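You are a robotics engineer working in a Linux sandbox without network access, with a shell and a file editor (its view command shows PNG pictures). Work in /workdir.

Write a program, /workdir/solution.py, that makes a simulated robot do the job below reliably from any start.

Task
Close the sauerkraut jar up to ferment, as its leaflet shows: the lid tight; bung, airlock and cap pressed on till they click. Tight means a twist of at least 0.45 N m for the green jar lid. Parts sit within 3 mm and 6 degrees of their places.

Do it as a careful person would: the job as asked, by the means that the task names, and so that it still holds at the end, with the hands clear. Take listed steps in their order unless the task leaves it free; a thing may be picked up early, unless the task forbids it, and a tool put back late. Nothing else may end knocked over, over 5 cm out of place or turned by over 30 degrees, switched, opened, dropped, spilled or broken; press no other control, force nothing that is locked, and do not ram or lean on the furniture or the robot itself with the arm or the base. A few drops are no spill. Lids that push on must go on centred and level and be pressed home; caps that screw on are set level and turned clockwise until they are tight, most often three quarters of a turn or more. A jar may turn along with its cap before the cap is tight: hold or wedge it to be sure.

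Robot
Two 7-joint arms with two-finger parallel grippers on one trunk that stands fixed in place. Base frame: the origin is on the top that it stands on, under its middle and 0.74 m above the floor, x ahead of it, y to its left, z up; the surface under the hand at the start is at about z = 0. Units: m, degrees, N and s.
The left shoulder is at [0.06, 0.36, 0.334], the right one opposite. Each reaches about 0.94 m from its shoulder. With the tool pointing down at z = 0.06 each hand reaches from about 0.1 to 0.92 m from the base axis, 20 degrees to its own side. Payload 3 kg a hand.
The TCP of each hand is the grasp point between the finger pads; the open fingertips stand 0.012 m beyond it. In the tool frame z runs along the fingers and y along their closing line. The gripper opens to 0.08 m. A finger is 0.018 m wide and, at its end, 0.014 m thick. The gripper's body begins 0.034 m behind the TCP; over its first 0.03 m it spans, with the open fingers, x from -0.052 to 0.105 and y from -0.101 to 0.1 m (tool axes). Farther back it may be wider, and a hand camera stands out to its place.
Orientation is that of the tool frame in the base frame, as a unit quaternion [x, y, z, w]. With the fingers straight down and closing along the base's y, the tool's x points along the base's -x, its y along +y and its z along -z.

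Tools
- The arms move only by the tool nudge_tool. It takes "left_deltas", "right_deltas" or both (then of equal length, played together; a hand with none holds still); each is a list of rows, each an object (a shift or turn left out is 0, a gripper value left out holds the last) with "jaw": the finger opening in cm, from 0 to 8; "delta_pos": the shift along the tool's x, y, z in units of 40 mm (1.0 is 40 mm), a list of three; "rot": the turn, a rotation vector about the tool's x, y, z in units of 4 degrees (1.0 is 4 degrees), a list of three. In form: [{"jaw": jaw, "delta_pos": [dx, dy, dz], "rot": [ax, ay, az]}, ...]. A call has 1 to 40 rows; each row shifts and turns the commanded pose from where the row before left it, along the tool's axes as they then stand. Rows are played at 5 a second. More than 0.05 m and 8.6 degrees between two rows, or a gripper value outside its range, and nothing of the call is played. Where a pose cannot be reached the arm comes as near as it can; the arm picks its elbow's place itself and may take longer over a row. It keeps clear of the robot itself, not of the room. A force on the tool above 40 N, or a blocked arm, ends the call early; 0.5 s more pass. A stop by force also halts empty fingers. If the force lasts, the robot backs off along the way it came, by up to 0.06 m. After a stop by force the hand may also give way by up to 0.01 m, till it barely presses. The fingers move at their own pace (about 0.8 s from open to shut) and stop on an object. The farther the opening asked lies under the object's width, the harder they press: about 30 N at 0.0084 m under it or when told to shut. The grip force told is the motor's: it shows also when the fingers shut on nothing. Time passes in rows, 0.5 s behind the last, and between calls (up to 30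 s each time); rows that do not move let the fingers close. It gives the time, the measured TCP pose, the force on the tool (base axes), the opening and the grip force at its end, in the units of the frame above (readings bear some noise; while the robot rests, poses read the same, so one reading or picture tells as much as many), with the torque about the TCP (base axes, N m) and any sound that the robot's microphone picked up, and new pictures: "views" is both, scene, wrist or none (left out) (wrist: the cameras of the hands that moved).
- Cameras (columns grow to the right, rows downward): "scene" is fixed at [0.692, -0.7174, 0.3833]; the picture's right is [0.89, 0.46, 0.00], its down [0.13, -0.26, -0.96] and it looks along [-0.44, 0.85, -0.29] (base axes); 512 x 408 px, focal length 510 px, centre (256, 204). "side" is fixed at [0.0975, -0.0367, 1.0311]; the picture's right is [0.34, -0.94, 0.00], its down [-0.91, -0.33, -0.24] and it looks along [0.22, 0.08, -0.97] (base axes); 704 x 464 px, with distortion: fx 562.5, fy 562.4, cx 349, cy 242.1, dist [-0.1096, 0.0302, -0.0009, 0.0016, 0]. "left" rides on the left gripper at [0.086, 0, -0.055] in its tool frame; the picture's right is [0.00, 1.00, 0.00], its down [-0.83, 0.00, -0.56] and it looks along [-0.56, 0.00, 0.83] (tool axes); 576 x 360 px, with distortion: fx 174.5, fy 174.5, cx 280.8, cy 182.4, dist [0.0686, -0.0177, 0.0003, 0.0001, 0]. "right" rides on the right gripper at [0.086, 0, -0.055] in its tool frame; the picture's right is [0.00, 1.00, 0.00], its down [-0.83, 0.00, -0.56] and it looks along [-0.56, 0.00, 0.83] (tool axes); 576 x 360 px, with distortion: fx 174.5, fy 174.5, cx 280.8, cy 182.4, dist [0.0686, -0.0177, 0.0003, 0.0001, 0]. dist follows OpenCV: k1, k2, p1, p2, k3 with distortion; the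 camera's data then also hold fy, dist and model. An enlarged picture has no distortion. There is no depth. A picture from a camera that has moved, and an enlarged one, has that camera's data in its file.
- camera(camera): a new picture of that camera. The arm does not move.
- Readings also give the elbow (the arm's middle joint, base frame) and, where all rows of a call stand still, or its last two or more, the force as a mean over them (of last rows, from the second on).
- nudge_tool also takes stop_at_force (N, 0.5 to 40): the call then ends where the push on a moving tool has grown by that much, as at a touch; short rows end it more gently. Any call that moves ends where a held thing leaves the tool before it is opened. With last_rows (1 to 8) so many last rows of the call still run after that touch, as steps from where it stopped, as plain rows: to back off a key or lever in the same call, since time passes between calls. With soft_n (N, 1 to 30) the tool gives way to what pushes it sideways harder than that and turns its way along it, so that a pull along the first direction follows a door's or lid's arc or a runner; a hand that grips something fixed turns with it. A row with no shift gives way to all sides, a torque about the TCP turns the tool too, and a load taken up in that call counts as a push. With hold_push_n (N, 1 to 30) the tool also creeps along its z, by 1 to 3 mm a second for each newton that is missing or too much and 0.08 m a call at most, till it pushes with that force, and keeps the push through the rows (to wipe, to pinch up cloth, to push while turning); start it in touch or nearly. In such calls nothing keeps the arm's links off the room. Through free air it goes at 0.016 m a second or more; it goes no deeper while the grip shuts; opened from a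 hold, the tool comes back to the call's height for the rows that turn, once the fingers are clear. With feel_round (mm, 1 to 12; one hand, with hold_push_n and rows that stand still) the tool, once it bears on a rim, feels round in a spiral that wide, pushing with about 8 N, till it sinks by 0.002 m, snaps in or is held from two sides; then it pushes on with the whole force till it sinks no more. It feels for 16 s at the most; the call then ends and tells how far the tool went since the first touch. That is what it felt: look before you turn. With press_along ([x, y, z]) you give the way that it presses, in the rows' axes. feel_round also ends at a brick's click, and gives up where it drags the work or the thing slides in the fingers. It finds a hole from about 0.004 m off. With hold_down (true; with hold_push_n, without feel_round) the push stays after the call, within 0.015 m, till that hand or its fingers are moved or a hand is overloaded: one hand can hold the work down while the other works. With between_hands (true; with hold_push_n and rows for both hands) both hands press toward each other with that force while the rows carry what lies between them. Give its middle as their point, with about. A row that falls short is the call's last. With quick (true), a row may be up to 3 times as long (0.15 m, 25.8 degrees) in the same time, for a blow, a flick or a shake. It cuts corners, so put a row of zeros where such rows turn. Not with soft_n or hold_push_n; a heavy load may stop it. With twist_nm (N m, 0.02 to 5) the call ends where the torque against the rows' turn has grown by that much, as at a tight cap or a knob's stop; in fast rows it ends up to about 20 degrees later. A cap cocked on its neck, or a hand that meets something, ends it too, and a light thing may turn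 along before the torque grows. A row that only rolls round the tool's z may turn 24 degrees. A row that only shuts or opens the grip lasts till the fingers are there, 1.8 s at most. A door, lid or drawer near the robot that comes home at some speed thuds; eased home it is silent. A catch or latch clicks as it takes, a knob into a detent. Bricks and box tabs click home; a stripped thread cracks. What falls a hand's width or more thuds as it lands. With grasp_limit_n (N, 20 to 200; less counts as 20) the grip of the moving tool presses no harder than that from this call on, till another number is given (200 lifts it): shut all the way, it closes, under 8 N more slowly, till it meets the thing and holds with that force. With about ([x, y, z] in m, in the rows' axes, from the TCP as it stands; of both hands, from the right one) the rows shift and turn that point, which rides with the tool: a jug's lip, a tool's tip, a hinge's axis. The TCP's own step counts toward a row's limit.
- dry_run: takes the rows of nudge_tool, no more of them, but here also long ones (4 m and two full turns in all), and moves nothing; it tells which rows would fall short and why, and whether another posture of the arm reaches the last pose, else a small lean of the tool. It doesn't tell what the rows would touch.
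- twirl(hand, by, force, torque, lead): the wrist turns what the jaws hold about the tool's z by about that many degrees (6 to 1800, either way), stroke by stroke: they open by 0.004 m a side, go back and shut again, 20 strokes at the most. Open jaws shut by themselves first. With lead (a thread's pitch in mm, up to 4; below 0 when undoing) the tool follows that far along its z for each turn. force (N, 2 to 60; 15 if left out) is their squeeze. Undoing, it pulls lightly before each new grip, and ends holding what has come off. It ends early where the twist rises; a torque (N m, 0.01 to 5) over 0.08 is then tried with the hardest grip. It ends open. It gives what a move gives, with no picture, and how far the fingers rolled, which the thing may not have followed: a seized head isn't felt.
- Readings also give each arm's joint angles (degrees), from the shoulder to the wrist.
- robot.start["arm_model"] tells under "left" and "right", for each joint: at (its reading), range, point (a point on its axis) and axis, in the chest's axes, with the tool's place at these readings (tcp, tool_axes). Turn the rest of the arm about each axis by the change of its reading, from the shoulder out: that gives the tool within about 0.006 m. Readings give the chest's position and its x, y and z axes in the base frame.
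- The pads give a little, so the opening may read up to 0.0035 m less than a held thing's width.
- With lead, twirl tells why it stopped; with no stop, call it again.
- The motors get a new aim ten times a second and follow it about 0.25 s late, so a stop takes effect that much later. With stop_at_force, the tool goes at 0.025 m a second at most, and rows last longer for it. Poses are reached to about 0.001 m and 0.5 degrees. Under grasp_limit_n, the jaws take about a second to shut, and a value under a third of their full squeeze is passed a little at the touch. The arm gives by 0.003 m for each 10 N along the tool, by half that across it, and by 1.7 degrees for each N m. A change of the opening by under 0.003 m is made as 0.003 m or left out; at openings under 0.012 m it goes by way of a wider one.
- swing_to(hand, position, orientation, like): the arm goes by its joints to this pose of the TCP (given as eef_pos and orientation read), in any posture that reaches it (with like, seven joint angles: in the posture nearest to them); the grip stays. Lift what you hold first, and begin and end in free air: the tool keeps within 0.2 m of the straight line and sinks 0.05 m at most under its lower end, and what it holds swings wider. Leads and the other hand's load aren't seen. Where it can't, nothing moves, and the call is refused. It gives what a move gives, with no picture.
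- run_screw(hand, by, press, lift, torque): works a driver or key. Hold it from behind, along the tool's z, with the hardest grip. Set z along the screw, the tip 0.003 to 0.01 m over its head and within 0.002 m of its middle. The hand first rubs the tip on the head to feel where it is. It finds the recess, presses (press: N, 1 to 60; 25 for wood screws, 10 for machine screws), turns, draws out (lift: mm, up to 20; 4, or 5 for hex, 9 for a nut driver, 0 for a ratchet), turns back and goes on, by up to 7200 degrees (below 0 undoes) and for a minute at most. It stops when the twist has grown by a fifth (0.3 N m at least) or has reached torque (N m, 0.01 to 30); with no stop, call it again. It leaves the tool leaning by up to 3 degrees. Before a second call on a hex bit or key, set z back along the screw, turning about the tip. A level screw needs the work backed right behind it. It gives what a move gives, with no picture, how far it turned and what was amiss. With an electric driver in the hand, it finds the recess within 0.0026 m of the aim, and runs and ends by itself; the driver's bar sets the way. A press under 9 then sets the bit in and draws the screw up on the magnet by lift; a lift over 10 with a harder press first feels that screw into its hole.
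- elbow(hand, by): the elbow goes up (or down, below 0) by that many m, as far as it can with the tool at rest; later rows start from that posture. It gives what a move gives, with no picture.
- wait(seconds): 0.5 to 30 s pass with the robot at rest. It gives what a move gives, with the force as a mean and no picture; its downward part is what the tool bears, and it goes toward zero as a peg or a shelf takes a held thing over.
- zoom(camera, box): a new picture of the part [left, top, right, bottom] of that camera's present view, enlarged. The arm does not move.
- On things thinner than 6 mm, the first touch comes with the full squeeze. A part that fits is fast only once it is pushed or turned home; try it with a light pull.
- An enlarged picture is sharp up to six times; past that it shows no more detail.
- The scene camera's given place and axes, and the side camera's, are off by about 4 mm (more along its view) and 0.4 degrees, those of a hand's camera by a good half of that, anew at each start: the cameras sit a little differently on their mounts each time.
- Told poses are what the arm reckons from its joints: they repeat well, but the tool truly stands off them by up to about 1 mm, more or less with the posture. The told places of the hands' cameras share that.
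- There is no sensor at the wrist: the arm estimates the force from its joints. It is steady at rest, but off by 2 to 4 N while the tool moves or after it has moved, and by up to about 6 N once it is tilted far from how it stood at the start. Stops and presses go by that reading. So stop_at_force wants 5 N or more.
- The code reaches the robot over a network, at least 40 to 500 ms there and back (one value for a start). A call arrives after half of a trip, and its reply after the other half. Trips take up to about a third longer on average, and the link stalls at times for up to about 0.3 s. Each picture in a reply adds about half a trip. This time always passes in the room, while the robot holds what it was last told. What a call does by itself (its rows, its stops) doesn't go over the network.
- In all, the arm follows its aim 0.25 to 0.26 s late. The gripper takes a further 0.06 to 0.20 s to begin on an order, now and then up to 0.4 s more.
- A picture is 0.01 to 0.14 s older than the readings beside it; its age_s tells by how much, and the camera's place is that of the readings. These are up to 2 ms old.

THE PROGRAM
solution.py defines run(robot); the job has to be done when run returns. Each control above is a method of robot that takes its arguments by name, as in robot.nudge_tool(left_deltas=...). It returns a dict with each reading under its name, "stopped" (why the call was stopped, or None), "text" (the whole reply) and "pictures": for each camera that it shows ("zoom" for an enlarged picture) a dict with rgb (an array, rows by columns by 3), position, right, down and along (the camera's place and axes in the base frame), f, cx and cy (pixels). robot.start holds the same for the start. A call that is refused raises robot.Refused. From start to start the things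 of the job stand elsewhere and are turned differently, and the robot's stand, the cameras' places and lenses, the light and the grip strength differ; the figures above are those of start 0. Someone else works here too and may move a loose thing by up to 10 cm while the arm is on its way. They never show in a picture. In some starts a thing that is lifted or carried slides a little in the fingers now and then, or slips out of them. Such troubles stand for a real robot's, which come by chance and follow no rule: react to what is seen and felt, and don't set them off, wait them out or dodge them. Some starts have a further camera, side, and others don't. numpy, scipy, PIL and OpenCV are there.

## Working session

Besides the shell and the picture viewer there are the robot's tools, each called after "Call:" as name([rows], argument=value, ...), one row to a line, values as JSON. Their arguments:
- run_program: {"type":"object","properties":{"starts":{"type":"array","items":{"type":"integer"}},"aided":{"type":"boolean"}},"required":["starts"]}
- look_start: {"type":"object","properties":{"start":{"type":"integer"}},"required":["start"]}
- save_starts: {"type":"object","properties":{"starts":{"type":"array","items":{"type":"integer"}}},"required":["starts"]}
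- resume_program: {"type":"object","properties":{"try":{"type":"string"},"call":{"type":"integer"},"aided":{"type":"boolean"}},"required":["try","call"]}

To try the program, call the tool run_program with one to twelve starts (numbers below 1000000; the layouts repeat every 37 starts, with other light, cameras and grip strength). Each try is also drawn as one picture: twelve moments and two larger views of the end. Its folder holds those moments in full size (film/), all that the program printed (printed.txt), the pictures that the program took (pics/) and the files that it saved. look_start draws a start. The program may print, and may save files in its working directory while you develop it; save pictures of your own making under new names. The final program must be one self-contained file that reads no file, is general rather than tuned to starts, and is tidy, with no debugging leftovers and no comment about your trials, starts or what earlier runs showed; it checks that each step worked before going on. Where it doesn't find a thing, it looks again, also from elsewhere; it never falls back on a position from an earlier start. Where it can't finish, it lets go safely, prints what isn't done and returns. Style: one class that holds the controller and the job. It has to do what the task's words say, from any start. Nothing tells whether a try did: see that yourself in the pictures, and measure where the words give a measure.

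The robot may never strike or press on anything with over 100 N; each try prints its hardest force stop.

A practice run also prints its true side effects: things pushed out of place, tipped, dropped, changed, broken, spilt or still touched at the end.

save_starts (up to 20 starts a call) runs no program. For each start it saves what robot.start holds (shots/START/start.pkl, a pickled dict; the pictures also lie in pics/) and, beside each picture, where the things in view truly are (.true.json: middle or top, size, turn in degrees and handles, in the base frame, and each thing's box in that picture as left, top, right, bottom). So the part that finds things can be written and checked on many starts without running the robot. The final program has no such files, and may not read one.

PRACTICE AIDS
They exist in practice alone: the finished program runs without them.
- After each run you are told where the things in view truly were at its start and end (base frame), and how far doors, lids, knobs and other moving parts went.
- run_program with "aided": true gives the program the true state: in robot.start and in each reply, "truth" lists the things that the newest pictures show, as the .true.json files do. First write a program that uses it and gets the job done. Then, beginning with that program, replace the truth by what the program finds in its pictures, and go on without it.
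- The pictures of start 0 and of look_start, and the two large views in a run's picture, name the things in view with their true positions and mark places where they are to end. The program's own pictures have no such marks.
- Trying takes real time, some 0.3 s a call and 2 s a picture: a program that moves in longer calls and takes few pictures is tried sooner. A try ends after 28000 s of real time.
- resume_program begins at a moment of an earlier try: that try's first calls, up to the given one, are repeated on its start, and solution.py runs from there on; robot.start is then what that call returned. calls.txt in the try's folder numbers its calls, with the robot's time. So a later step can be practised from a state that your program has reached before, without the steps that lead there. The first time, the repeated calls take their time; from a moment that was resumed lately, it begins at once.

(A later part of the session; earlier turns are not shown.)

```bash
cd /workdir; cat src/f_find.py
```

```text
    def view(self, hand, shot):
        rgb = np.float32(shot['rgb'])
        view = SimpleNamespace(hand=hand, eye=self.eye(hand), focal=shot['f'], rgb=rgb,
                               centre=np.array([shot['cx'], shot['cy']]), field=edge_field(rgb),
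                               free=np.ones(rgb.shape[:2], np.float32))
        view.paper = np.zeros_like(view.free)
        if 'leaflet' in self.poses:
            view.paper = silhouette(view, SHAPES['leaflet'], self.poses['leaflet'])
        view.free[:3] = view.free[-3:] = view.free[:, :3] = view.free[:, -3:] = 0
        for box in BLINDS:
            corners = np.transpose(grid(*box)) / 1000 + self.opening(hand) / 2 * Y
            for side in (1, -1):
                pixels = project(view, carry(self.tool(hand), corners * [1, side, 1]))[0]
                cv2.fillConvexPoly(view.free, cv2.convexHull(np.int32(pixels)), 0)
        return view

    def edges(self, view, name, pose):
        """The points and tangents of a thing's edges that would show at that pose."""
        shape, eye = SHAPES[name], view.eye[:3, 3]
        if shape.table is None:
            points, tangents = wire_edges(np.stack([shape.face, np.roll(shape.face, 1, 0)], 1), 40)
        else:
            points, tangents = round_edges(shape, local(pose, eye))
        points, tangents = carry(pose, points), tangents @ pose[:3, :3].T
        sights = points[:, None] + np.arange(0.004, 0.16, 0.004)[:, None] * unit(eye - points)[:, None]
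        seen = sample(view.free, project(view, points)[0][None])[0] > 0.99
        for other, place in self.placed().items():
            if other != name and seen.any() and SHAPES[other].table is not None:
                seen[seen] = distance(SHAPES[other], local(place, sights[seen])).min(1) > -0.0005
        return points[seen], tangents[seen]

    def placed(self):
        """The poses of all things, the one in the hand included."""
        if not self.load:
            return self.poses
        return {**self.poses, self.load.name: self.tool(self.load.hand) @ self.load.pose}

    # ----- Finding things -----

    def likely_places(self, view, name, middle, radius, level):
        """Upright poses around a point at which the picture shows a thing's colour and size."""
        shape = SHAPES[name]
        x, y, yaw = grid(*[np.arange(-radius, radius, shape.spacing)] * 2, shape.yaws)
        near = np.hypot(x, y) < radius
        poses = shift(np.c_[x + middle[0], y + middle[1], 0 * x + level][near]) @ turn(Z, yaw[near])
        like, scores = likeness(view, self.wood[view.hand], shape.colour), 0
        for points, sign in ((shape.within, 1), (shape.around, -1)):
            pixels = np.clip(project(view, carry(poses, points))[0], 0, np.array(like.shape[::-1]) - 1)
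            values = np.where(view.free > 0, like, -0.6)[tuple(pixels.astype(int).T[::-1])]
            scores = scores + sign * values.mean(0) / 2
        middles = carry(poses, shape.middle[None])[:, 0]
        probes = middles * [1, 1, 0] + Z * (level + BOARD * (0.5 if 'board' in name else 1.2))
        for other, place in self.poses.items():
            if other != name and not {name, other} <= set(self.stack):
                scores[distance(SHAPES[other], local(place, probes)) < -0.002] = -1
        for _ in range(4):
            best = scores.argmax()
            if scores[best] < 0.25:
                break
            yield poses[best]
            scores[np.linalg.norm(middles - middles[best], axis=1) < shape.reach] = -1

    def resting_poses(self, name, middle, level, spacing=15):
        """The ways in which a thing can lie on that level."""
        shape = SHAPES[name]
        return [shift([*middle[:2], level + height]) @ turn(Z, heading) @ turn(Y, tilt)
                @ shift(-shape.middle) for tilt, height in shape.rests
                for heading in np.arange(0, 360, spacing / max(np.sin(np.radians(tilt)), 0.01))]

    def best_matches(self, view, name, guesses, like, area):
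        """The first few and the most telling of the guesses, each shifted to where it fits best."""
        shape, matches = SHAPES[name], []
        lines = view.field / (np.linalg.norm(view.field, axis=-1, keepdims=True) + 1)
        clues = shrink(np.dstack([like, lines * view.free[..., None]]))
        for guess in guesses:
            pixels, _, _, doubled = edge_normals(view, *self.edges(view, name, guess))
            marks = np.dstack([silhouette(view, shape, guess) / area, np.zeros_like(lines)])
            marks[pixels[:, 1].astype(int), pixels[:, 0].astype(int), 1:] = doubled / 130
            score, move = slide(view, clues, shrink(marks), carry(guess, shape.middle[None])[0],
                                0.015 + shape.reach / 10)
            matches.append((score, move @ guess))
        ranked = sorted(matches[3:], key=lambda match: -match[0])
        return [pose for _, pose in matches[:3] + ranked[:6]]

    def best_fit(self, view, name, guesses, slack):
        """The pose that explains the picture best, with how well its edges and its colour show.

        slack is in mm and degrees, along the base's axes, or the tool's for a thing in the hand."""
        shape, slack = SHAPES[name], np.array(slack) / [1000, 1000, 1000, 1, 1, 1]
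        like = likeness(view, self.wood[view.hand], shape.colour)
        held = bool(self.load) and self.load.name == name
        axes = self.tool(view.hand)[:3, :3] if held else np.eye(3)
        area = max(silhouette(view, shape, guesses[0]).sum(), 50)
        if not held:
            guesses = [guesses[0]] + self.best_matches(view, name, guesses, like, area)
        widest, fits = int(np.clip(np.sqrt(area) / 12, 5, 14)), []
        for start in guesses:
            pose, support = fit_edges(view, lambda pose: self.edges(view, name, pose), start,
                                      shape.middle, slack, (widest, widest // 2 + 1, 3), axes)
            mask = silhouette(view, shape, pose) * view.free
            cover = (like * mask).sum()
            strayed = (30 * np.linalg.norm(np.diff(carry(np.array([pose, guesses[0]]), shape.middle[None]), axis=0))
                       + 0.015 * angle_between(pose[:3, 2], guesses[0][:3, 2]))
            fits.append((cover / area + (support - 0.4).sum() / 100 - held * strayed, support.mean(),
                         cover / max(mask.sum(), 50), pose))
        _, support, fill, pose = max(fits, key=lambda fit: fit[0])
        return pose, support, 1 if held else 0.6 if name in self.stack else fill

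    def look_at(self, hand, name, guesses, slack):
        """A thing's pose from an enlarged picture of it; None if it is not near these guesses."""
        shape = SHAPES[name]
        view = self.picture(hand, carry(guesses[0], shape.middle[None])[0], shape.reach + 0.012)
        pose, support, fill = self.best_fit(view, name, guesses, slack)
        return pose if support + fill / 5 > 0.72 else None

    def calibrate(self, hand):
        """Finds where the camera truly sits by its view of the fingers."""
        tool, (points, tangents) = self.tool(hand), pad_edges(self.opening(hand))
        view = self.picture(hand, tool[:3, 3], 0.058)
        pose, support = max(
            (fit_edges(view, lambda pose: (carry(pose, points), tangents @ pose[:3, :3].T), guess,
                       np.zeros(3), [0.02] * 3 + [0.01] * 3, (14, 7, 3))
             for guess in tool @ shift(np.transpose(grid(*[[-0.003, 0, 0.003]] * 3)))),
            key=lambda fit: fit[1].mean())
        if support.mean() < 0.65:
            raise self.Trouble(f'the {hand} camera does not show the fingers')
        self.camera[hand] = shift(-local(tool, pose[:3, 3])) @ self.camera[hand]

    def overview(self, hand, spot):
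        """A wide picture from high over a spot."""
        self.stand_back(hand, spot, 0.5, (80,), (-20, 0, 20), (20,))
        if hand not in self.wood:
            self.calibrate(hand)
        view = self.picture(hand, spot + 0.06 * X, 0.36)
        if hand not in self.wood:
            table = np.transpose(grid(np.arange(0.14, 0.5, 0.01), np.arange(-0.5, 0.6, 0.01), [0]))
            pixels = project(view, table)[0][None]
            self.wood[hand] = np.median(sample(view.rgb, pixels)[sample(view.free, pixels) > 0.99], 0)
        return view

    def search_areas(self, name, spot):
        """Where a thing may be in a wide picture of a spot: middles, radii and levels."""
        if name == 'stand':
            return [(pose[:3, 3], 0.075, BOARD) for other, pose in self.poses.items()
                    if other == 'small board']
        if name in self.stack:
            return [(spot, 0.3, self.poses[name][2, 3])]
        areas = [(spot, 0.42 if name == 'leaflet' else 0.3, 0)]
        if 'lid' in self.stack:
            areas.append((self.poses['lid'][:3, 3], 0.05, self.poses['lid'][2, 3] + 0.022))
        return areas

    def search(self, view, name, spot):
        """Tries the likely places of a thing in a wide picture; gives its pose or None."""
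        loose = name in STEPS and name not in self.stack
        slack = (8, 8, 5, 10, 10, 10) if loose else (20, 20, 1, 0.2, 0.2, 5)
        for middle, radius, level in self.search_areas(name, spot):
            for place in self.likely_places(view, name, middle, radius, level):
                lying = loose and self.resting_poses(name, place[:3, 3], level + BOARD / 2)
                pose = self.look_at(view.hand, name, lying or [place], slack)
                if pose is not None and not (loose and self.in_jar(name, pose)):
                    return pose
        return None

    def in_jar(self, name, pose):
        """Whether a pose lies inside the jar, whose glass can look like a clear part."""
        middle = carry(pose, SHAPES[name].middle[None])
        return 'jar' in self.poses and distance(SHAPES['jar'], local(self.poses['jar'], middle))[0] < 0

    def survey(self):
        """Looks from one lookout after another till every thing is found."""
        for hand, *spot in LOOKOUTS:
            spot = np.array([*spot, 0])
            try:
                view = self.overview(hand, spot)
            except self.Trouble:
                continue
            for name in SHAPES:
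                if name not in self.poses:
                    pose = self.search(view, name, spot)
                    if pose is not None:
                        self.poses[name] = pose
            if len(self.poses) == len(SHAPES) and len(self.wood) == 2:
                break
        missing = [name for name in ('leaflet', 'jar', *STEPS) if name not in self.poses]
        if missing:
            raise self.Trouble('not found: ' + ', '.join(missing))
        self.stack, self.unseen_height = ['jar'], 0

    def find_again(self, name):
        """Looks for a thing that is not where it was, first from over its last place."""
        last = self.poses[name][:3, 3] * [1, 1, 0]
        spots = sorted((np.array([*spot, 0]) for _, *spot in LOOKOUTS),
                       key=lambda spot: np.linalg.norm(spot - last))
        for spot in [last] + spots:
            hand = self.load.hand if self.load else self.nearest_hands(spot)[0]
            try:
                pose = self.search(self.overview(hand, spot), name, spot)
            except self.Trouble:
                continue
            if pose is not None:
                return self.note(name, pose)
        raise self.Trouble(f'the {name} is nowhere to be seen')

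    def note(self, name, pose):
        """Takes a thing's new pose; the jar and all that is on it shift together."""
        if name in self.stack:
            middle = SHAPES[name].middle[None]
            move = shift((carry(pose, middle) - carry(self.poses[name], middle))[0])
            self.poses.update({other: move @ self.poses[other] for other in self.stack})
        self.poses[name] = pose

    def nearest_hands(self, point):
        return sorted(HANDS, key=lambda hand: np.linalg.norm(point - SHOULDER[hand]))

    def inspect(self, name):
        """Takes a close, slanting look at a loose part, along its axis if it lies."""
        shape = SHAPES[name]
        for _ in range(3):
            pose = self.poses[name]
            middle = carry(pose, shape.middle[None])[0]
            headings = np.arange(0, 360, 20)
            if abs(pose[2, 2]) < 0.7:
                headings = np.degrees(np.arctan2(pose[1, 2], pose[0, 2])) + np.add.outer(
                    [0, 180], [-40, -20, 0, 20, 40]).ravel()
            hand = self.nearest_hands(middle)[0]
            self.stand_back(hand, middle, 0.17 + shape.radius, (50, 62), headings, skip=(name,))
            guesses = [pose] + self.resting_poses(name, middle, underside(name, pose))
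            pose = self.look_at(hand, name, guesses, (6, 6, 6, 12, 12, 12))
            if pose is not None:
                return self.note(name, pose)
            self.shunned[hand].append(self.joints(hand))
            self.find_again(name)
        raise self.Trouble(f'the {name} cannot be made out')
```

```bash
cd /workdir; sed -n 1,260p src/g_job.py
```

```text
    # ----- Taking a part -----

    def seat(self, name, above=0):
        step = STEPS[name]
        return self.poses[step.host] @ shift(Z * (step.seat + above))

    def off_seat(self, name):
        """How far a part is beside its seat and above it, and how much it leans."""
        pose = np.linalg.inv(self.seat(name)) @ self.placed()[name]
        return np.hypot(*pose[:2, 3]), pose[2, 3], angle_between(pose[:3, 2], Z)

    def stack_top(self):
        return max(self.poses[name][2, 3] + SHAPES[name].height for name in self.stack)

    def clear_height(self, name):
        """How far over its seat a part just clears the jar and all that is on it."""
        return self.stack_top() + 0.004 - self.seat(name)[2, 3]

    def ways_to_hold(self, name, pose, grips, opening):
        """The tool poses of grips all round a part's axis, and what their lack of room costs."""
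        heading = np.degrees(np.arctan2(pose[1, 2], pose[0, 2]))
        frame = shift(pose[:3, 3]) @ turn(Z, heading) @ turn(Y, angle_between(pose[:3, 2], Z))
        tools = frame @ SPINS @ grips[:, None]
        spheres = hand_spheres(opening)
        room = (tools[..., 2, :3] @ spheres[:, :3].T + tools[..., 2, 3:] - spheres[:, 3]).min(-1)
        free = (room > 0) & (tools[..., 2, 2] < 0.1)
        room[~free] = -1
        room[free] = self.hand_room(tools[free], opening, (name,))
        return tools, np.where(room > 0.0003, 0.002 / (np.abs(room) + 0.001), np.inf)

    def grip_options(self, name, pose, goal):
        """For each hold, tilt and hand, the grip that has most room at a pose and at a goal."""
        reach = {hand: 12 * np.linalg.norm(pose[:3, 3] - SHOULDER[hand]) for hand in HANDS}
        for hold in STEPS[name].holds:
            grips, tilts, costs = grips_on(name, *hold)
            width = hold[1]
            puts, put_costs = self.ways_to_hold(name, goal, grips, width + 0.005)
            put_costs = np.maximum(put_costs, self.ways_to_hold(name, goal, grips, width)[1])
            for play, extra in ((0.012, 0), (0.005, 0.7)):
                opening = min(width + play, 0.08)
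                takes, take_costs = self.ways_to_hold(name, pose, grips, opening)
                totals = costs + extra + take_costs.min(1) + put_costs.min(1) / 3
                for tilt in np.unique(tilts[np.isfinite(totals)]):
                    best = np.where(tilts == tilt, totals, np.inf).argmin()
                    for hand in HANDS:
                        yield SimpleNamespace(
                            hand=hand, width=width, opening=opening, rank=totals[best] + reach[hand],
                            cost=costs[best] + extra + reach[hand], takes=takes[best], puts=puts[best],
                            take_costs=take_costs[best], put_costs=put_costs[best] / 3)

    def choose_grip(self, name, pose, goal, rise):
        """The best grip with which a hand can take a part and bring it down to a goal, or None."""
        choices = []
        for grip in sorted(self.grip_options(name, pose, goal), key=lambda option: option.rank):
            if len(choices) == 8 or any(choice.cost < grip.rank + 2 for choice in choices):
                break
            try:
                taking, spin, grip.joints = self.best_posture(
                    grip.hand, shift([Z * 0.07, Z * 0]) @ grip.takes[:, None], grip.take_costs, PARKED)
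                putting, _, _ = self.best_posture(
                    grip.hand, shift([Z * rise, Z * 0]) @ grip.puts[:, None], grip.put_costs, PARKED)
            except self.Trouble:
                continue
            grip.cost += taking + putting
            grip.pose = np.linalg.inv(pose) @ grip.takes[spin]
            choices.append(grip)
        return min(choices, key=lambda choice: choice.cost, default=None)

    def seating_grip(self, name, pose):
        loose = STEPS[name].loose
        return self.choose_grip(name, pose, self.seat(name, loose),
                                self.clear_height(name) + 0.025 - loose)

    def take(self, name, grip, tries):
        """Looks at a part once more, grips it and lifts it, for so many tries at its seat."""
        hand = grip.hand
        self.park(OTHER[hand])
        if self.hand_room(arm_frames(hand, grip.joints)[0, 7], 0.08) < 0.012:
            self.set_jaws(hand, grip.opening)
        self.swing(hand, grip.joints)
        pose = self.look_at(hand, name, [self.poses[name]], (3, 3, 2, 3, 3, 3))
        if pose is None:
            raise self.Trouble(f'the {name} is not where it was')
        self.note(name, pose)
        tool = pose @ grip.pose
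        if self.hand_room(tool, grip.opening, (name,)) < -0.002:
            raise self.Trouble(f'there is no room for the fingers at the {name}')
        self.set_jaws(hand, grip.opening)
        for height in (0.035, 0):
            if self.glide(hand, shift(Z * height) @ tool, 0.004, stop_at_force=7):
                break
        if np.linalg.norm(self.tool(hand)[:3, 3] - tool[:3, 3]) > 0.003:
            raise self.Trouble(f'the fingers met something on their way to the {name}')
        self.set_jaws(hand, grip.width - STEPS[name].squeeze)
        if not self.holds(hand, grip.width):
            self.set_jaws(hand, grip.opening)
            raise self.Trouble(f'the fingers did not close on the {name}')
        self.hand = hand
        self.load = SimpleNamespace(hand=hand, name=name, pose=np.linalg.inv(grip.pose),
                                    width=grip.width, tries_left=tries)
        del self.poses[name]
        self.lift(hand, 0.07)

    def free_rests(self, name):
        """Poses at which a part can be let go just over open table, to stand or to lie.

        One that stands on its head need only be turned till it falls onto its side."""
        shape, now = SHAPES[name], self.placed()[name]
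        x, y = grid(np.arange(0.3, 0.53, 0.02), np.arange(-0.42, 0.47, 0.02))
        spots = np.c_[x, y, 0 * x + BOARD / 2]
        room = np.min([distance(SHAPES[other], local(pose, spots))
                       for other, pose in self.poses.items() if other != name], 0)
        merits = np.minimum(room, 0.11) - np.linalg.norm(spots - now[:3, 3], axis=1) / 8
        merits[room < shape.reach + 0.01] = -np.inf
        ways = list(SPINS[::3] @ turn(Y, 105 if now[2, 2] < -0.9 else 90))
        ways += [np.eye(4)] * int(shape.rests[0][0] < 1)
        for _ in range(3):
            spot = spots[merits.argmax()]
            if np.isfinite(merits.max()):
                for pose in shift(spot) @ ways @ shift(-shape.middle):
                    yield shift(Z * (DROP - underside(name, pose))) @ pose
            merits[np.linalg.norm(spots - spot, axis=1) < 0.09] = -np.inf

    def lay_anew(self, name):
        """Lays a part elsewhere, so that it can be gripped the way that its seat needs."""
        plans = []
        for rest in self.free_rests(name):
            first = self.choose_grip(name, self.poses[name], rest, 0.05)
            second = first and self.seating_grip(name, shift(Z * -DROP) @ rest)
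            if second:
                plans.append((first.cost + second.cost, first, rest))
        if not plans:
            raise self.Trouble(f'the {name} cannot be gripped as it lies')
        plans.sort(key=lambda plan: plan[0])
        self.take(name, plans[0][1], 0)
        self.put_down([rest for _, _, rest in plans])

    def pick(self, name):
        for _ in range(3):
            self.inspect(name)
            grip = self.seating_grip(name, self.poses[name])
            if grip:
                if grip.pose[2, 0] > BLIND:
                    self.hover(grip.hand)
                    self.check_host(grip.hand, STEPS[name].host)
                return self.take(name, grip, 3)
            self.lay_anew(name)
        raise self.Trouble(f'the {name} does not stay as it is laid')

    # ----- Putting it on -----

    def holding(self, goal):
        """The tool pose, turned as little as can be, that puts the load's axis on a goal's."""
        tool = self.tool(self.load.hand)
        held = tool @ self.load.pose
        return shift(goal[:3, 3]) @ swivel(held[:3, 2], goal[:3, 2]) @ shift(-held[:3, 3]) @ tool

    def carry_over(self, goal, rise):
        """Brings the load to that far above a goal, in a posture from which it can go down."""
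        hand, name = self.load.hand, self.load.name
        tools, costs = self.ways_to_hold(name, shift(Z * 0.004) @ goal,
                                         np.linalg.inv(self.load.pose)[None], self.load.width + 0.005)
        tracks = shift([Z * (rise - 0.004), Z * -0.004]) @ tools[0, :, None]
        self.swing(hand, self.best_posture(hand, tracks, costs[0])[2])

    def check_load(self):
        """Measures how the part sits between the fingers; it may have slid or swung in them."""
        hand, name = self.load.hand, self.load.name
        tool = self.tool(hand)
        squash = (self.opening(hand) + 0.0013) / self.load.width if name == 'bung' else 1
        frame = tool @ np.diag([1, squash, 1, 1])
        drop, swing = grid(np.arange(0, 0.018, 0.0035), (0, -12, 12))
        slides = shift(np.outer(drop, -tool[2, :3] * [1, 0, 1])) @ turn(Y, swing)
        pose = self.look_at(hand, name, frame @ slides @ self.load.pose, (3, 1, 3, 2, 8, 2))
        if pose is None:
            raise self.Trouble(f'the {name} does not sit right in the fingers')
        self.load.pose = (np.linalg.inv(tool) @ pose @ np.linalg.inv(frame @ self.load.pose)
                          @ tool @ self.load.pose)

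    def check_host(self, hand, host):
        """Measures the thing that a part goes on; looks for the jar if it has been moved."""
        lean = 2 if host == 'body' else 0.3
        pose = self.look_at(hand, host, [self.poses[host]], (5, 5, 1.5, lean, lean, lean))
        if pose is None:
            self.shunned[hand].append(self.joints(hand))
            self.find_again([other for other in self.stack if SHAPES[other].radius > 0.03][-1])
            raise self.Trouble('the jar is not where it was')
        self.note(host, pose)

    def set_on(self, name):
        """Lines the load up over its seat, lowers it and lets it go.

        A push fit is lowered till it rests on its seat. Any other part is let go a hair above,
        since a bump would make what lies in the jar slide."""
        hand, step, clear = self.load.hand, STEPS[name], self.clear_height(name)
        lowest = -0.004 if step.press_jaws else step.loose + 0.0018
        self.carry_over(self.seat(name, step.loose), clear + 0.025 - step.loose)
        for offset in [0 * X, 0 * X, *ring(0.0013, 0, 4)[:, 0]]:
            self.check_load()
            if np.linalg.inv(self.load.pose)[2, 0] < BLIND + 0.1:
                self.check_host(hand, step.host)
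            for _ in range(2):
                if self.glide(hand, self.holding(shift(offset) @ self.seat(name, clear)), 0.004,
                              stop_at_force=7) and self.off_seat(name)[1] > clear + 0.002:
                    raise self.Trouble(f'the {name} met something over the jar')
            touched = self.glide(hand, self.holding(shift(offset) @ self.seat(name, lowest)), 0.0018,
                                 stop_at_force=6)
            if step.press_jaws and not touched:
                raise self.Trouble(f'the {name} finds no seat')
            if not touched or self.off_seat(name)[1] < step.loose + 0.0028:
                self.stack.append(name)
                return self.let_go()
            self.glide(hand, self.holding(self.seat(name, clear + 0.025)), 0.006)
        raise self.Trouble(f'the {name} does not go down to its seat')

    def put_down(self, rests=None):
        """Lays the load on the table, at the first of the rests that the arm can bring it to."""
        hand, name = self.load.hand, self.load.name
        held = self.placed()[name]
        for rest in rests or sorted(self.free_rests(name),
                                    key=lambda rest: angle_between(rest[:3, 2], held[:3, 2])):
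            try:
                self.carry_over(rest, 0.05)
            except self.Trouble:
                if not self.load or self.reading['stopped']:
                    raise
                continue
            tool = self.holding(rest)
            depth = min(DROP + 0.002, self.hand_room(tool, self.load.width + 0.007) - 0.001)
            self.glide(hand, shift(Z * -depth) @ tool, 0.002, stop_at_force=6)
            self.let_go()
            self.poses[name][2, 3] -= underside(name, self.poses[name])
            return
        raise self.Trouble(f'there is no place to lay the {name} down')

    def let_go(self):
        hand, name = self.load.hand, self.load.name
        self.poses[name], width = self.placed()[name], self.load.width
        self.load = None
        self.set_jaws(hand, width + 0.007)
        self.lift(hand, 0.06)
        self.set_jaws(hand, 0.08)

    # ----- Pressing it home -----

    def upright(self, hand, point):
        """The tool pose at a point, pointing down and rolled as it is now."""
        tool = self.tool(hand)
        return shift(point) @ swivel(tool[:3, 2], -Z) @ shift(-tool[:3, 3]) @ tool

    def hover(self, hand):
        """Brings a hand, pointing down, over the jar and all that is on it."""
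        top = np.array([*self.poses['jar'][:2, 3], self.stack_top()])
        tracks = shift([top + Z * 0.055, top]) @ (SPINS @ POINTING_DOWN)[:, None]
        tool, above = self.tool(hand), tracks[0, 0, :3, 3]
        if tool[2, 2] < -0.99 and np.linalg.norm(tool[:3, 3] - above) < 0.05:
            self.glide(hand, self.upright(hand, above))
        else:
            self.park(OTHER[hand])
```

```bash
cd /workdir; sed -n 261,500p src/g_job.py; cat dev/log.py; cat lg; cat sm; cat mkres.py; cat mksnap.py
```

```text
            self.swing(hand, self.best_posture(hand, tracks, np.zeros(len(tracks)))[2])

    def seen_on_seat(self, hand, name):
        """Measures a part on the jar and its host, if need be from several sides."""
        self.hover(hand)
        roll = 60 * np.sign(self.roll_left(hand).sum())
        for _ in range(3):
            self.check_host(hand, {'weight': 'jar', 'cap': 'lid'}.get(name, STEPS[name].host))
            guesses = [self.seat(name, above) for above in (0, STEPS[name].loose)]
            slack = (4, 4, 0.5, 4, 4, 4) if name == 'bell' else (3, 3, 3, 4, 4, 4)
            pose = self.look_at(hand, name, guesses + [self.poses[name]], slack)
            if pose is not None:
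                self.poses[name] = pose
                return True
            self.roll(hand, roll)
        return False

    def sits_well(self, hand, name):
        """Whether a part that has been set on is where it has to be, or can be pressed there."""
        if not self.seen_on_seat(hand, name):
            return False
        beside, above, lean = self.off_seat(name)
        if name == 'bell':
            return above < 0.005
        if STEPS[name].press_jaws:
            return beside < 0.004 and lean < 15 and above < STEPS[name].loose + 0.004
        if name == 'lid':
            return beside < 0.0025 and lean < 6 and above < 0.01
        return beside < 0.005 and lean < 5 and above < 0.003

    def press(self, hand, name):
        """Presses a part home with both fingertips on its top."""
        top = carry(self.poses[name], Z[None] * SHAPES[name].height)[0] + 0.012 * Z
        self.set_jaws(hand, STEPS[name].press_jaws)
        self.glide(hand, self.upright(hand, top + 0.004 * Z), 0.008, stop_at_force=8)
        self.glide(hand, self.upright(hand, top - 0.003 * Z), 0.001)
        self.bear_on(hand, 27 if name == 'seal' else 35)
        foot = self.tool(hand)[2, 3] - 0.012 - SHAPES[name].height
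        self.glide(hand, shift(Z * 0.012) @ self.tool(hand), 0.003)
        self.lift(hand, 0.04)
        self.set_jaws(hand, 0.08)
        if not self.clicked and (name != 'seal' or foot > self.seat(name)[2, 3] + 0.002):
            raise self.Trouble(f'the {name} does not go home')

    def shove(self, hand, name, middle, off):
        """Shoves a part in the jar to the middle by closing the fingers loosely round it."""
        width, (x, y, _) = STEPS[name].holds[0, 1], off @ self.tool(hand)[:3, :3]
        roll, (back, ahead) = np.degrees(np.arctan2(y, x)) % 180 - 90, self.roll_left(hand)
        self.roll(hand, roll + 180 * (roll < back) - 180 * (roll > ahead))
        self.set_jaws(hand, width + 0.011)
        for height in (0.025, 0.003, 0.003):
            self.glide(hand, self.upright(hand, middle + height * Z), 0.004, stop_at_force=7)
        self.set_jaws(hand, width + 0.0004)
        self.set_jaws(hand, width + 0.008)

    def draw_bell(self, hand, middle, off):
        """Draws the bell toward the middle of the tube that it hangs on, with one fingertip."""
        off = off * min(1, 0.004 / np.linalg.norm(off))
        fingertip = self.tool(hand)[:3, :3] @ [0, self.opening(hand) / 2 + 0.007, 0.012]
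        touch = middle + off / 2 - fingertip
        self.glide(hand, self.upright(hand, touch + 0.03 * Z))
        self.glide(hand, self.upright(hand, touch + 0.014 * Z), 0.004, stop_at_force=7)
        self.glide(hand, self.upright(hand, touch - 0.002 * Z), 0.0012, stop_at_force=5)
        if self.tool(hand)[2, 3] < touch[2] + 0.003:
            self.glide(hand, shift(Z * -0.001) @ self.tool(hand))
            self.glide(hand, shift(-off) @ self.tool(hand), 0.001)
        self.glide(hand, shift(Z * 0.015) @ self.tool(hand), 0.002)

    def centre(self, hand, name):
        """Brings a part that lies loose on its seat to the middle."""
        height = SHAPES[name].height
        for limit in np.linspace(0.0018 if name == 'bell' else 0.0012, 0.0026, 5):
            middle = self.seat(name, height)[:3, 3]
            off = (carry(self.poses[name], Z[None] * height)[0] - middle) * [1, 1, 0]
            if np.linalg.norm(off) < limit:
                return
            if name == 'bell':
                self.draw_bell(hand, middle, off)
            else:
                self.shove(hand, name, middle, off)
            self.lift(hand, 0.04)
            self.set_jaws(hand, 0.08)
            if not self.seen_on_seat(hand, name):
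                break
        raise self.Trouble(f'the {name} does not stay in the middle')

    # ----- The lid -----

    def roll(self, hand, degrees, lead=0):
        """Turns the tool about its z, along which it goes by lead a turn; tells how far it turned."""
        halfway, count = self.tool(hand) @ turn(Z, degrees / 2), int(abs(degrees) / 21) + 1
        step = degrees / count
        self.play(hand, [{'rot': [0, 0, step / 4], 'delta_pos': [0, 0, lead * step / 14.4]}] * count)
        return degrees / 2 + turn_of(np.linalg.inv(halfway) @ self.tool(hand))[2]

    def roll_left(self, hand):
        """How far the wrist can still turn counter-clockwise and clockwise."""
        ends = np.array([JOINT_LOW[6] + 12, JOINT_HIGH[6] - 12]) - self.joints(hand)[6]
        return np.sort(ends * JOINT_SIGN[hand][6])

    def grip_lid(self, hand, stroke):
        """Takes the lid by its knob, with the wrist turned back for a stroke of so many degrees."""
        for _ in range(2):
            back, ahead = self.roll_left(hand)
            self.roll(hand, max(back, (back + ahead - stroke) / 2))
        knob = self.poses['lid'][:3, 3] + KNOB * Z
        self.glide(hand, self.upright(hand, knob + 0.02 * Z))
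        self.glide(hand, self.upright(hand, knob), 0.004, stop_at_force=7)
        self.set_jaws(hand, 0)
        if not self.holds(hand, STEPS['lid'].holds[0, 1]):
            raise self.Trouble('the fingers did not close on the lid')

    def leave_lid(self, hand):
        """Lets the lid go and looks how high it stands."""
        self.glide(hand, shift(Z * self.force(hand)[2] * 0.00025) @ self.tool(hand), 0.003)
        self.poses['lid'] = self.seat('lid', PITCH * self.thread_left / 360)
        self.note('lid', shift([*self.tool(hand)[:2, 3], self.poses['lid'][2, 3]]))
        self.set_jaws(hand, 0.08)
        self.lift(hand, 0.05)
        if not self.seen_on_seat(hand, 'lid'):
            raise self.Trouble('the lid is not on the jar')
        return self.off_seat('lid')[1]

    def run_down(self, hand, push):
        """Turns the held lid down its thread, as far as the wrist goes; tells if it is at the end.

        The push keeps the jar from rocking, and from turning along on the table."""
        self.bear_on(hand, push)
        stroke = min(self.thread_left, self.roll_left(hand)[1])
        if stroke > 2:
            self.thread_left -= self.roll(hand, stroke, PITCH)
        return self.thread_left < 4 and not self.reading['stopped']

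    def twist_tight(self, hand, push):
        """Turns the held lid on in small steps; tells whether the twist is surely enough.

        The push is doubled once the twist rises. Single readings of the twist are rough, so
        the fewer there are, the more their mean has to pass what is needed."""
        twists = []
        for _ in range(40):
            load = (2 * push, 0.8) if twists else (push, 2)
            if len(twists) == 14 or self.roll_left(hand)[1] < -4 or self.lean_on(hand, *load):
                break
            twists.append(self.twist(hand))
            if np.mean(twists[-3:]) < TIGHT / 2:
                twists = []
            if any(np.mean(twists[-count:]) > TIGHT + 0.3 / np.sqrt(count)
                   for count in range(2, len(twists) + 1)):
                return True
        return False

    def screw_on(self, hand):
        for push in (12, 13, 13, 14, 15, 15):
            self.grip_lid(hand, self.thread_left + 90)
            tight = self.run_down(hand, push - 1) and self.twist_tight(hand, push)
            height = self.leave_lid(hand)
            if tight and height < 0.002:
                return
            self.thread_left = np.clip(self.thread_left, *np.maximum(
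                (height + np.array([-0.002, 0.003])) / PITCH * 360, 0))
        raise self.Trouble('the lid does not get tight')

    # ----- The job -----

    def add(self, name):
        """Does what is still to do for a part, whether it is loose, in the hand or on its seat."""
        if name not in self.stack:
            if self.load and not self.load.tries_left:
                self.put_down()
            if not self.load:
                self.pick(name)
            self.load.tries_left -= 1
            self.clicked, self.thread_left = False, THREAD
            self.set_on(name)
        if not self.sits_well(self.hand, name) and not self.clicked and self.thread_left >= THREAD:
            self.stack.remove(name)
            raise self.Trouble(f'the {name} does not sit right')
        if name == 'lid':
            self.screw_on(self.hand)
        elif STEPS[name].press_jaws:
            self.press(self.hand, name)
        else:
            self.centre(self.hand, name)
        self.poses[name] = shift(self.seat(name)[:3, 3])

    def back_off(self):
        """After a mishap: lets go of all but the load, and lifts the hands clear."""
        for hand in HANDS:
            empty = not self.load or self.load.hand != hand
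            self.shunned[hand].append(self.joints(hand))
            if empty and self.reading[f'{hand}_grip_force'] > 3:
                self.set_jaws(hand, self.opening(hand) + 0.008)
            if self.travel_room(hand, self.joints(hand)[None])[0] < 0.015:
                self.lift(hand, 0.07)
            if empty and self.opening(hand) < 0.075:
                self.set_jaws(hand, 0.08)

    def persist(self, tries, action, *arguments):
        """Tries an action several times; gives None once it has worked, else what went wrong."""
        self.shunned, mishap = {hand: [] for hand in HANDS}, None
        for _ in range(tries):
            try:
                if mishap:
                    self.back_off()
                return action(*arguments)
            except (self.Trouble, self.robot.Refused, ValueError, cv2.error) as trouble:
                mishap = trouble
        return mishap

    def withdraw(self):
        """Lays down what is still held and takes both hands away."""
        if self.load:
            self.put_down()
        for hand in HANDS:
            self.park(hand)

    def run(self):
        to_do = list(STEPS)
        mishap = self.persist(2, self.survey)
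        while to_do and not mishap:
            mishap = self.persist(8, self.add, to_do[0])
            to_do = to_do[not mishap:]
        if mishap:
            print(f'Not done: {", ".join(to_do)}; {mishap}.')
            self.persist(2, self.back_off)
        if self.persist(4, self.withdraw):
            print('The hands could not be taken away.')


def run(robot):
    Fermenter(robot).run()


# ---------------- development wrapper ----------------
import pickle,time,sys,traceback
NAMES={'jar':'sauerkraut jar','guard':'cabbage guard','weight':'stoneware weight','seal':'jar seal','lid':'green jar lid','bung':'rubber bung','body':'airlock body','bell':'airlock bell','cap':'airlock cap','large board':'jar parts board','small board':'airlock board','leaflet':'fermenting jar leaflet'}
np.set_printoptions(precision=1,suppress=True,linewidth=200)
class Proxy:
    def __init__(p,robot): p.r=robot; p.n=0; p.start=robot.start; p.Refused=robot.Refused; p.truth={}; p.off=np.zeros(2); p.note(robot.start)
    def note(p,r):
        for t in r.get('truth') or []:
            o=p.truth.get(t['name']); p.truth[t['name']]=t
            if o and np.linalg.norm(np.subtract(o['centre'],t['centre']))>0.004 and 's' in p.__dict__:
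                k=[k for k in NAMES if NAMES[k]==t['name']][0]
                if not (p.s.load and p.s.load.name==k) and not (k in STEPS and o['centre'][2]>0.1): p.s.log('!! MOVED',k,o['centre'],o['tilt'],'->',t['centre'],t['tilt'])
        if 's' in p.__dict__ and 'guard' in p.s.stack and r.get('truth') and NAMES['guard'] in p.truth:
            o=np.round(np.subtract(p.truth[NAMES['guard']]['centre'],p.truth[NAMES['jar']]['centre'])[:2]*1000)
            if np.abs(o-p.off).max()>1.5: p.off=o; p.s.log('!! GUARD',o)
    def __getattr__(p,k):
        def f(**a):
            try: r=getattr(p.r,k)(**a)
            except p.Refused as e: p.s.log('   refused',k,a.get('hand'),np.array(a.get('like',0)),str(e)[:130]); raise
            p.n+=1; p.note(r); return r
        return f
STATE=('hand','thread_left','clicked','camera','wood','poses','stack','load','unseen_height')
class Dev(Fermenter):
    def __init__(s,robot):
        Fermenter.__init__(s,Proxy(robot)); s.nv=0; s.troubles=[]; s.g=open('swings.txt','w'); s.robot.s=s; s.f=open('log.txt','w')
    def log(s,*a): print('[%d %.0f]'%(s.robot.n,s.reading['clock']),*a,file=s.f,flush=True)
    def mark(s,t): s.log('*',t)
    def state(s): return pickle.loads(pickle.dumps({k:getattr(s,k) for k in STATE}))
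    def snap(s,tag):
        pickle.dump(dict(s.state(),reading={k:v for k,v in s.reading.items() if k!='pictures'},lens={h:{k:v for k,v in s.lens[h].items()} for h in HANDS}),open('s%03d_%s.pkl'%(s.robot.n,tag),'wb'))
    def call(s,control,**a):
        r=Fermenter.call(s,control,**a)
        if control=='swing_to': print(s.robot.n,a['hand'],np.array(a['like']),s.joints(a['hand']),file=s.g,flush=True)
        h=a.get('hand') or ('left' if 'left_deltas' in a else 'right')
        extra=[l[:260] for l in r['text'].split('\n') if l.strip() and not l.startswith(('clock','stops so far','head pan','left_','right_','chest','left joints','right joints','stopped'))]
        if r['stopped'] or extra or 'hold_push_n' in a: s.log('  ',control,h,{k:v for k,v in a.items() if 'deltas' not in k and k not in('position','orientation','like')},(r['stopped'] or '')[:70],extra,'F',s.force(h),'T',r[h+'_torque'],'at',s.tool(h)[:3,3]*1000,*((s.opening(h),r[h+'_grip_force']) if 'left the' in (r['stopped'] or '') else ()))
        return r
    def view(s,hand,shot):
        v=Fermenter.view(s,hand,shot); v.n=s.nv
        v.d=dict(shot,hand=hand,tool=s.tool(hand),opening=s.opening(hand),joints={h:s.joints(h) for h in HANDS},truth=dict(s.robot.truth),state=s.state())
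        pickle.dump(v.d,open('v%03d.pkl'%s.nv,'wb')); s.nv+=1
        return v
    def best_fit(s,view,name,guesses,slack):
        t0=time.process_time(); r=p,sup,fill=Fermenter.best_fit(s,view,name,guesses,slack); ok=sup+fill/5>0.72
        by=sys._getframe(2).f_code.co_name
        view.d.update(name=name,guesses=guesses,slack=slack,result=p if ok else None,by=by); pickle.dump(view.d,open('v%03d.pkl'%view.n,'wb'))
        c=carry(p,SHAPES[name].middle[None])[0]; t=s.robot.truth.get(NAMES.get(name))
        if SHAPES[name].table is None: c=p[:3,3]; t=t and dict(t,centre=[*t['centre'][:2],0])
        s.log('v%d'%view.n,by,name,'OK' if ok else 'NO','sup %.2f fill %.2f'%(sup,fill),'at',c*1000,'tilt %.1f'%angle_between(p[:3,2],Z),*(('err',(c-t['centre'])*1000,t['tilt']) if t else ()),'%.1fs'%(time.process_time()-t0))
        return r
    def take(s,name,grip,tries):
        s.snap('take_'+name); s.log('take',name,grip.hand,'tcp',grip.pose[:3,3]*1000,'tilt %d'%round(np.degrees(np.arctan2(-grip.pose[2,0],-grip.pose[2,2]))),'open',grip.opening,grip.joints)
        Fermenter.take(s,name,grip,tries); s.log('held',s.opening(grip.hand),s.reading[grip.hand+'_grip_force'])
    def check_load(s):
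        old=s.load.pose; Fermenter.check_load(s); m=SHAPES[s.load.name].middle[None]
        s.log('  in hand moved',(carry(s.load.pose,m)-carry(old,m))[0]*1000,turn_of(swivel(old[:3,2],s.load.pose[:3,2])))
    def let_go(s):
        s.log('* let go',np.array(s.off_seat(s.load.name))*[1000,1000,1]); Fermenter.let_go(s)
    def seen_on_seat(s,hand,name):
        r=Fermenter.seen_on_seat(s,hand,name); s.log('* off seat',name,r,np.array(s.off_seat(name))*[1000,1000,1]); return r
    def centre(s,hand,name):
        s.log('* centre',name,*s.bell(name)); n=s.robot.n; Fermenter.centre(s,hand,name)
        if n!=s.robot.n: s.log('* centred',name,*s.bell(name))
    def bell(s,k):
        T=s.robot.truth; h=SHAPES[k].height; o=(carry(s.poses[k],Z[None]*h)[0]-s.seat(k,h)[:3,3])*1000
        return (o,'true',np.subtract(T[NAMES[k]]['centre'],T[NAMES['body' if k=='bell' else 'jar']]['centre'])[:2]*1000,T[NAMES[k]]['tilt']) if T else (o,)
    def run_down(s,hand,push):
        s.tw=[]; r=Fermenter.run_down(s,hand,push); s.log('* run down',r,round(s.thread_left),s.force(hand)); return r
    def screw_on(s,hand):
        if s.robot.truth: s.peek(hand)
        Fermenter.screw_on(s,hand)
        if s.robot.truth: s.peek(hand)
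    def bear_on(s,hand,n):
        Fermenter.bear_on(s,hand,n)
        if sys._getframe(1).f_code.co_name=='press': k=s.stack[-1]; s.log('* press',s.force(hand),'%.1f'%(1000*(s.tool(hand)[2,3]-0.012-SHAPES[k].height-s.seat(k)[2,3])))
    def twist(s,hand):
        t=Fermenter.twist(s,hand); s.tw.append('%d/%d/%d'%(round(t*100),s.force(hand)[2],np.hypot(*s.force(hand)[:2]))); return t
    def yaws(s):
        if not s.robot.truth: return ''
        s.robot.camera(camera='scene'); T=s.robot.truth; return 'jar %d rel %d'%(T[NAMES['jar']]['yaw'],(T[NAMES['jar']]['yaw']-T[NAMES['lid']]['yaw'])%360)
    def grip_lid(s,hand,stroke):
        s.log('* grip lid',round(s.thread_left),s.yaws()); Fermenter.grip_lid(s,hand,stroke)
    def twist_tight(s,hand,push):
        s.tw=[]; r=Fermenter.twist_tight(s,hand,push); s.log('* TWIST',r,len(s.tw),' '.join(s.tw[-12:]),'z %.1f'%(s.tool(hand)[2,3]*1000),s.yaws()); return r
    def peek(s,hand):
        tool=s.tool(hand); top=s.poses['lid'][:3,3]+0.037*Z
        s.glide(hand,shift(top+0.075*Z-s.eye(hand)[:3,3]+0.03*Z)@tool); s.glide(hand,shift(top+0.075*Z-s.eye(hand)[:3,3])@s.tool(hand),0.008)
        v=s.picture(hand,top-0.02*Z,0.014); g=s.poses['jar']@shift(Z*.08)
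        lid,sup0=fit_edges(v,lambda p:s.edges(v,'lid',p),s.poses['lid'],Z*.03,np.array([.002,.002,.001,.2,.2,.2]),(14,7,3)); old=s.poses['lid']; s.poses['lid']=lid
        p,sup=max((fit_edges(v,lambda p:s.edges(v,'guard',p),shift(o)@g,Z*.033,np.array([.004,.004,.0005,.2,.2,.2]),(14,7,3)) for o in np.transpose(grid([-.002,0,.002],[-.002,0,.002],[0]))),key=lambda r:r[1].mean())
        s.poses['lid']=old; T=s.robot.truth
        s.log('* PEEK v%d'%v.n,(carry(p,Z[None]*.033)[0]-carry(lid,Z[None]*.03)[0])[:2]*1000,'%.2f %.2f'%(sup.mean(),sup0.mean()),T and np.subtract(T[NAMES['guard']]['centre'],T[NAMES['jar']]['centre'])[:2]*1000)
        s.lift(hand,0.03); s.glide(hand,tool)
    def lay_anew(s,name):
        s.log('* LAY ANEW',name); Fermenter.lay_anew(s,name)
    def add(s,name):
        s.snap('add_'+name); s.log('=== add',name)
        try: Fermenter.add(s,name)
        except Exception as e:
            s.log('* TROUBLE',repr(e)[:200],'' if isinstance(e,s.Trouble) else traceback.format_exc()[-600:]); s.troubles.append(str(e)[:60]); raise
        final(s,[k for k in ('guard','weight',name) if k in s.stack],False)
def run(robot):
    s=Dev(robot)
    try: MAIN(s)
    except Exception as e:
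        s.log(traceback.format_exc()[-500:]); s.snap('fail'); print('FAILED',repr(e))
    final(s); print(s.troubles)
def final(s,names=STEPS,pic=True):
    if not s.robot.truth: return
    if pic: s.robot.camera(camera='scene')
    T=s.robot.truth; j=np.array(T[NAMES['jar']]['centre'])
    s.log('FINAL' if pic else 'now',' '.join('%s %s t%d'%(k,np.int32(np.round((T[NAMES[k]]['centre']-j*[1,1,0])*1000)),T[NAMES[k]]['tilt']) for k in dict.fromkeys(names) if NAMES[k] in T))
def MAIN(s): s.run()
#!/bin/bash
# lg [run prefix] : prints a log compactly
d=$(ls -d /workdir/runs/${1:-}* | tail -1); [ -d /workdir/runs/$1 ] && d=/workdir/runs/$1; echo $d; grep -v ' search ' $d/log.txt | sed 's/nudge_tool//; s/.press_along[^]]*]//; s/ hand): the force on the tool changed.*mu[ch ]* / F /; s/(left\|(right//; s/ \[\] / /' | cut -c1-${2:-250}
#!/bin/bash
# sm RUN : short summary of each start of a run
for d in /workdir/runs/$1_*; do echo "## $(basename $d)"; grep -E "TROUBLE|refused|MOVED|PEEK|TWIST|FINAL|LAY|centred|passed its limit|left the|Error|run down False" $d/log.txt | sed 's/nudge_tool//' | cut -c1-${2:-210}; done
# mkres.py SNAPGLOB 'body of MAIN' : builds a resume program
import sys,glob,pickle,base64,zlib,os,numpy as np
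f=glob.glob(sys.argv[1])[0]; d=pickle.load(open(f,'rb')); d.pop('reading')
d['lens']={h:d['lens'][h] for h in ('left','right')}
for h in d['lens']: d['lens'][h]['rgb']=d['lens'][h]['rgb'].shape
n=int(os.path.basename(f)[1:4])
open('dev/_res.py','w').write('''import base64,zlib
BLOB=%r
def run(robot):
    robot.start.setdefault('pictures',{})
    s=Dev(robot); s.__dict__.update(pickle.loads(zlib.decompress(base64.b64decode(BLOB))))
    for h in s.lens: s.lens[h]['rgb']=np.zeros(s.lens[h]['rgb'],np.uint8)
    s.robot.n=%d; s.settled=False
    try: MAIN(s)
    except Exception as e:
        s.log(traceback.format_exc()[-500:]); s.snap('fail'); print('FAILED',repr(e))
    final(s)
def MAIN(s):
'''%(base64.b64encode(zlib.compress(pickle.dumps(d))),n)+''.join('    '+l+'\n' for l in sys.argv[2].split('\n')))
os.system('./mk.sh dev/log.py dev/_res.py'); print('resume',f.split('/')[1],n)
# mksnap.py RUN vN CALL : makes a snapshot from the state of a view
import sys,glob,pickle
run='runs/'+sys.argv[1]; d=pickle.load(open(sorted(glob.glob(run+'/s*_add_*.pkl'))[0],'rb')); v=pickle.load(open(run+'/v%03d.pkl'%int(sys.argv[2]),'rb'))
d.update(v['state'])
if v.get('result') is not None and v['name'] in d['poses']: d['poses'][v['name']]=v['result']
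pickle.dump(d,open(run+'/s%03d_x.pkl'%int(sys.argv[3]),'wb'))
```

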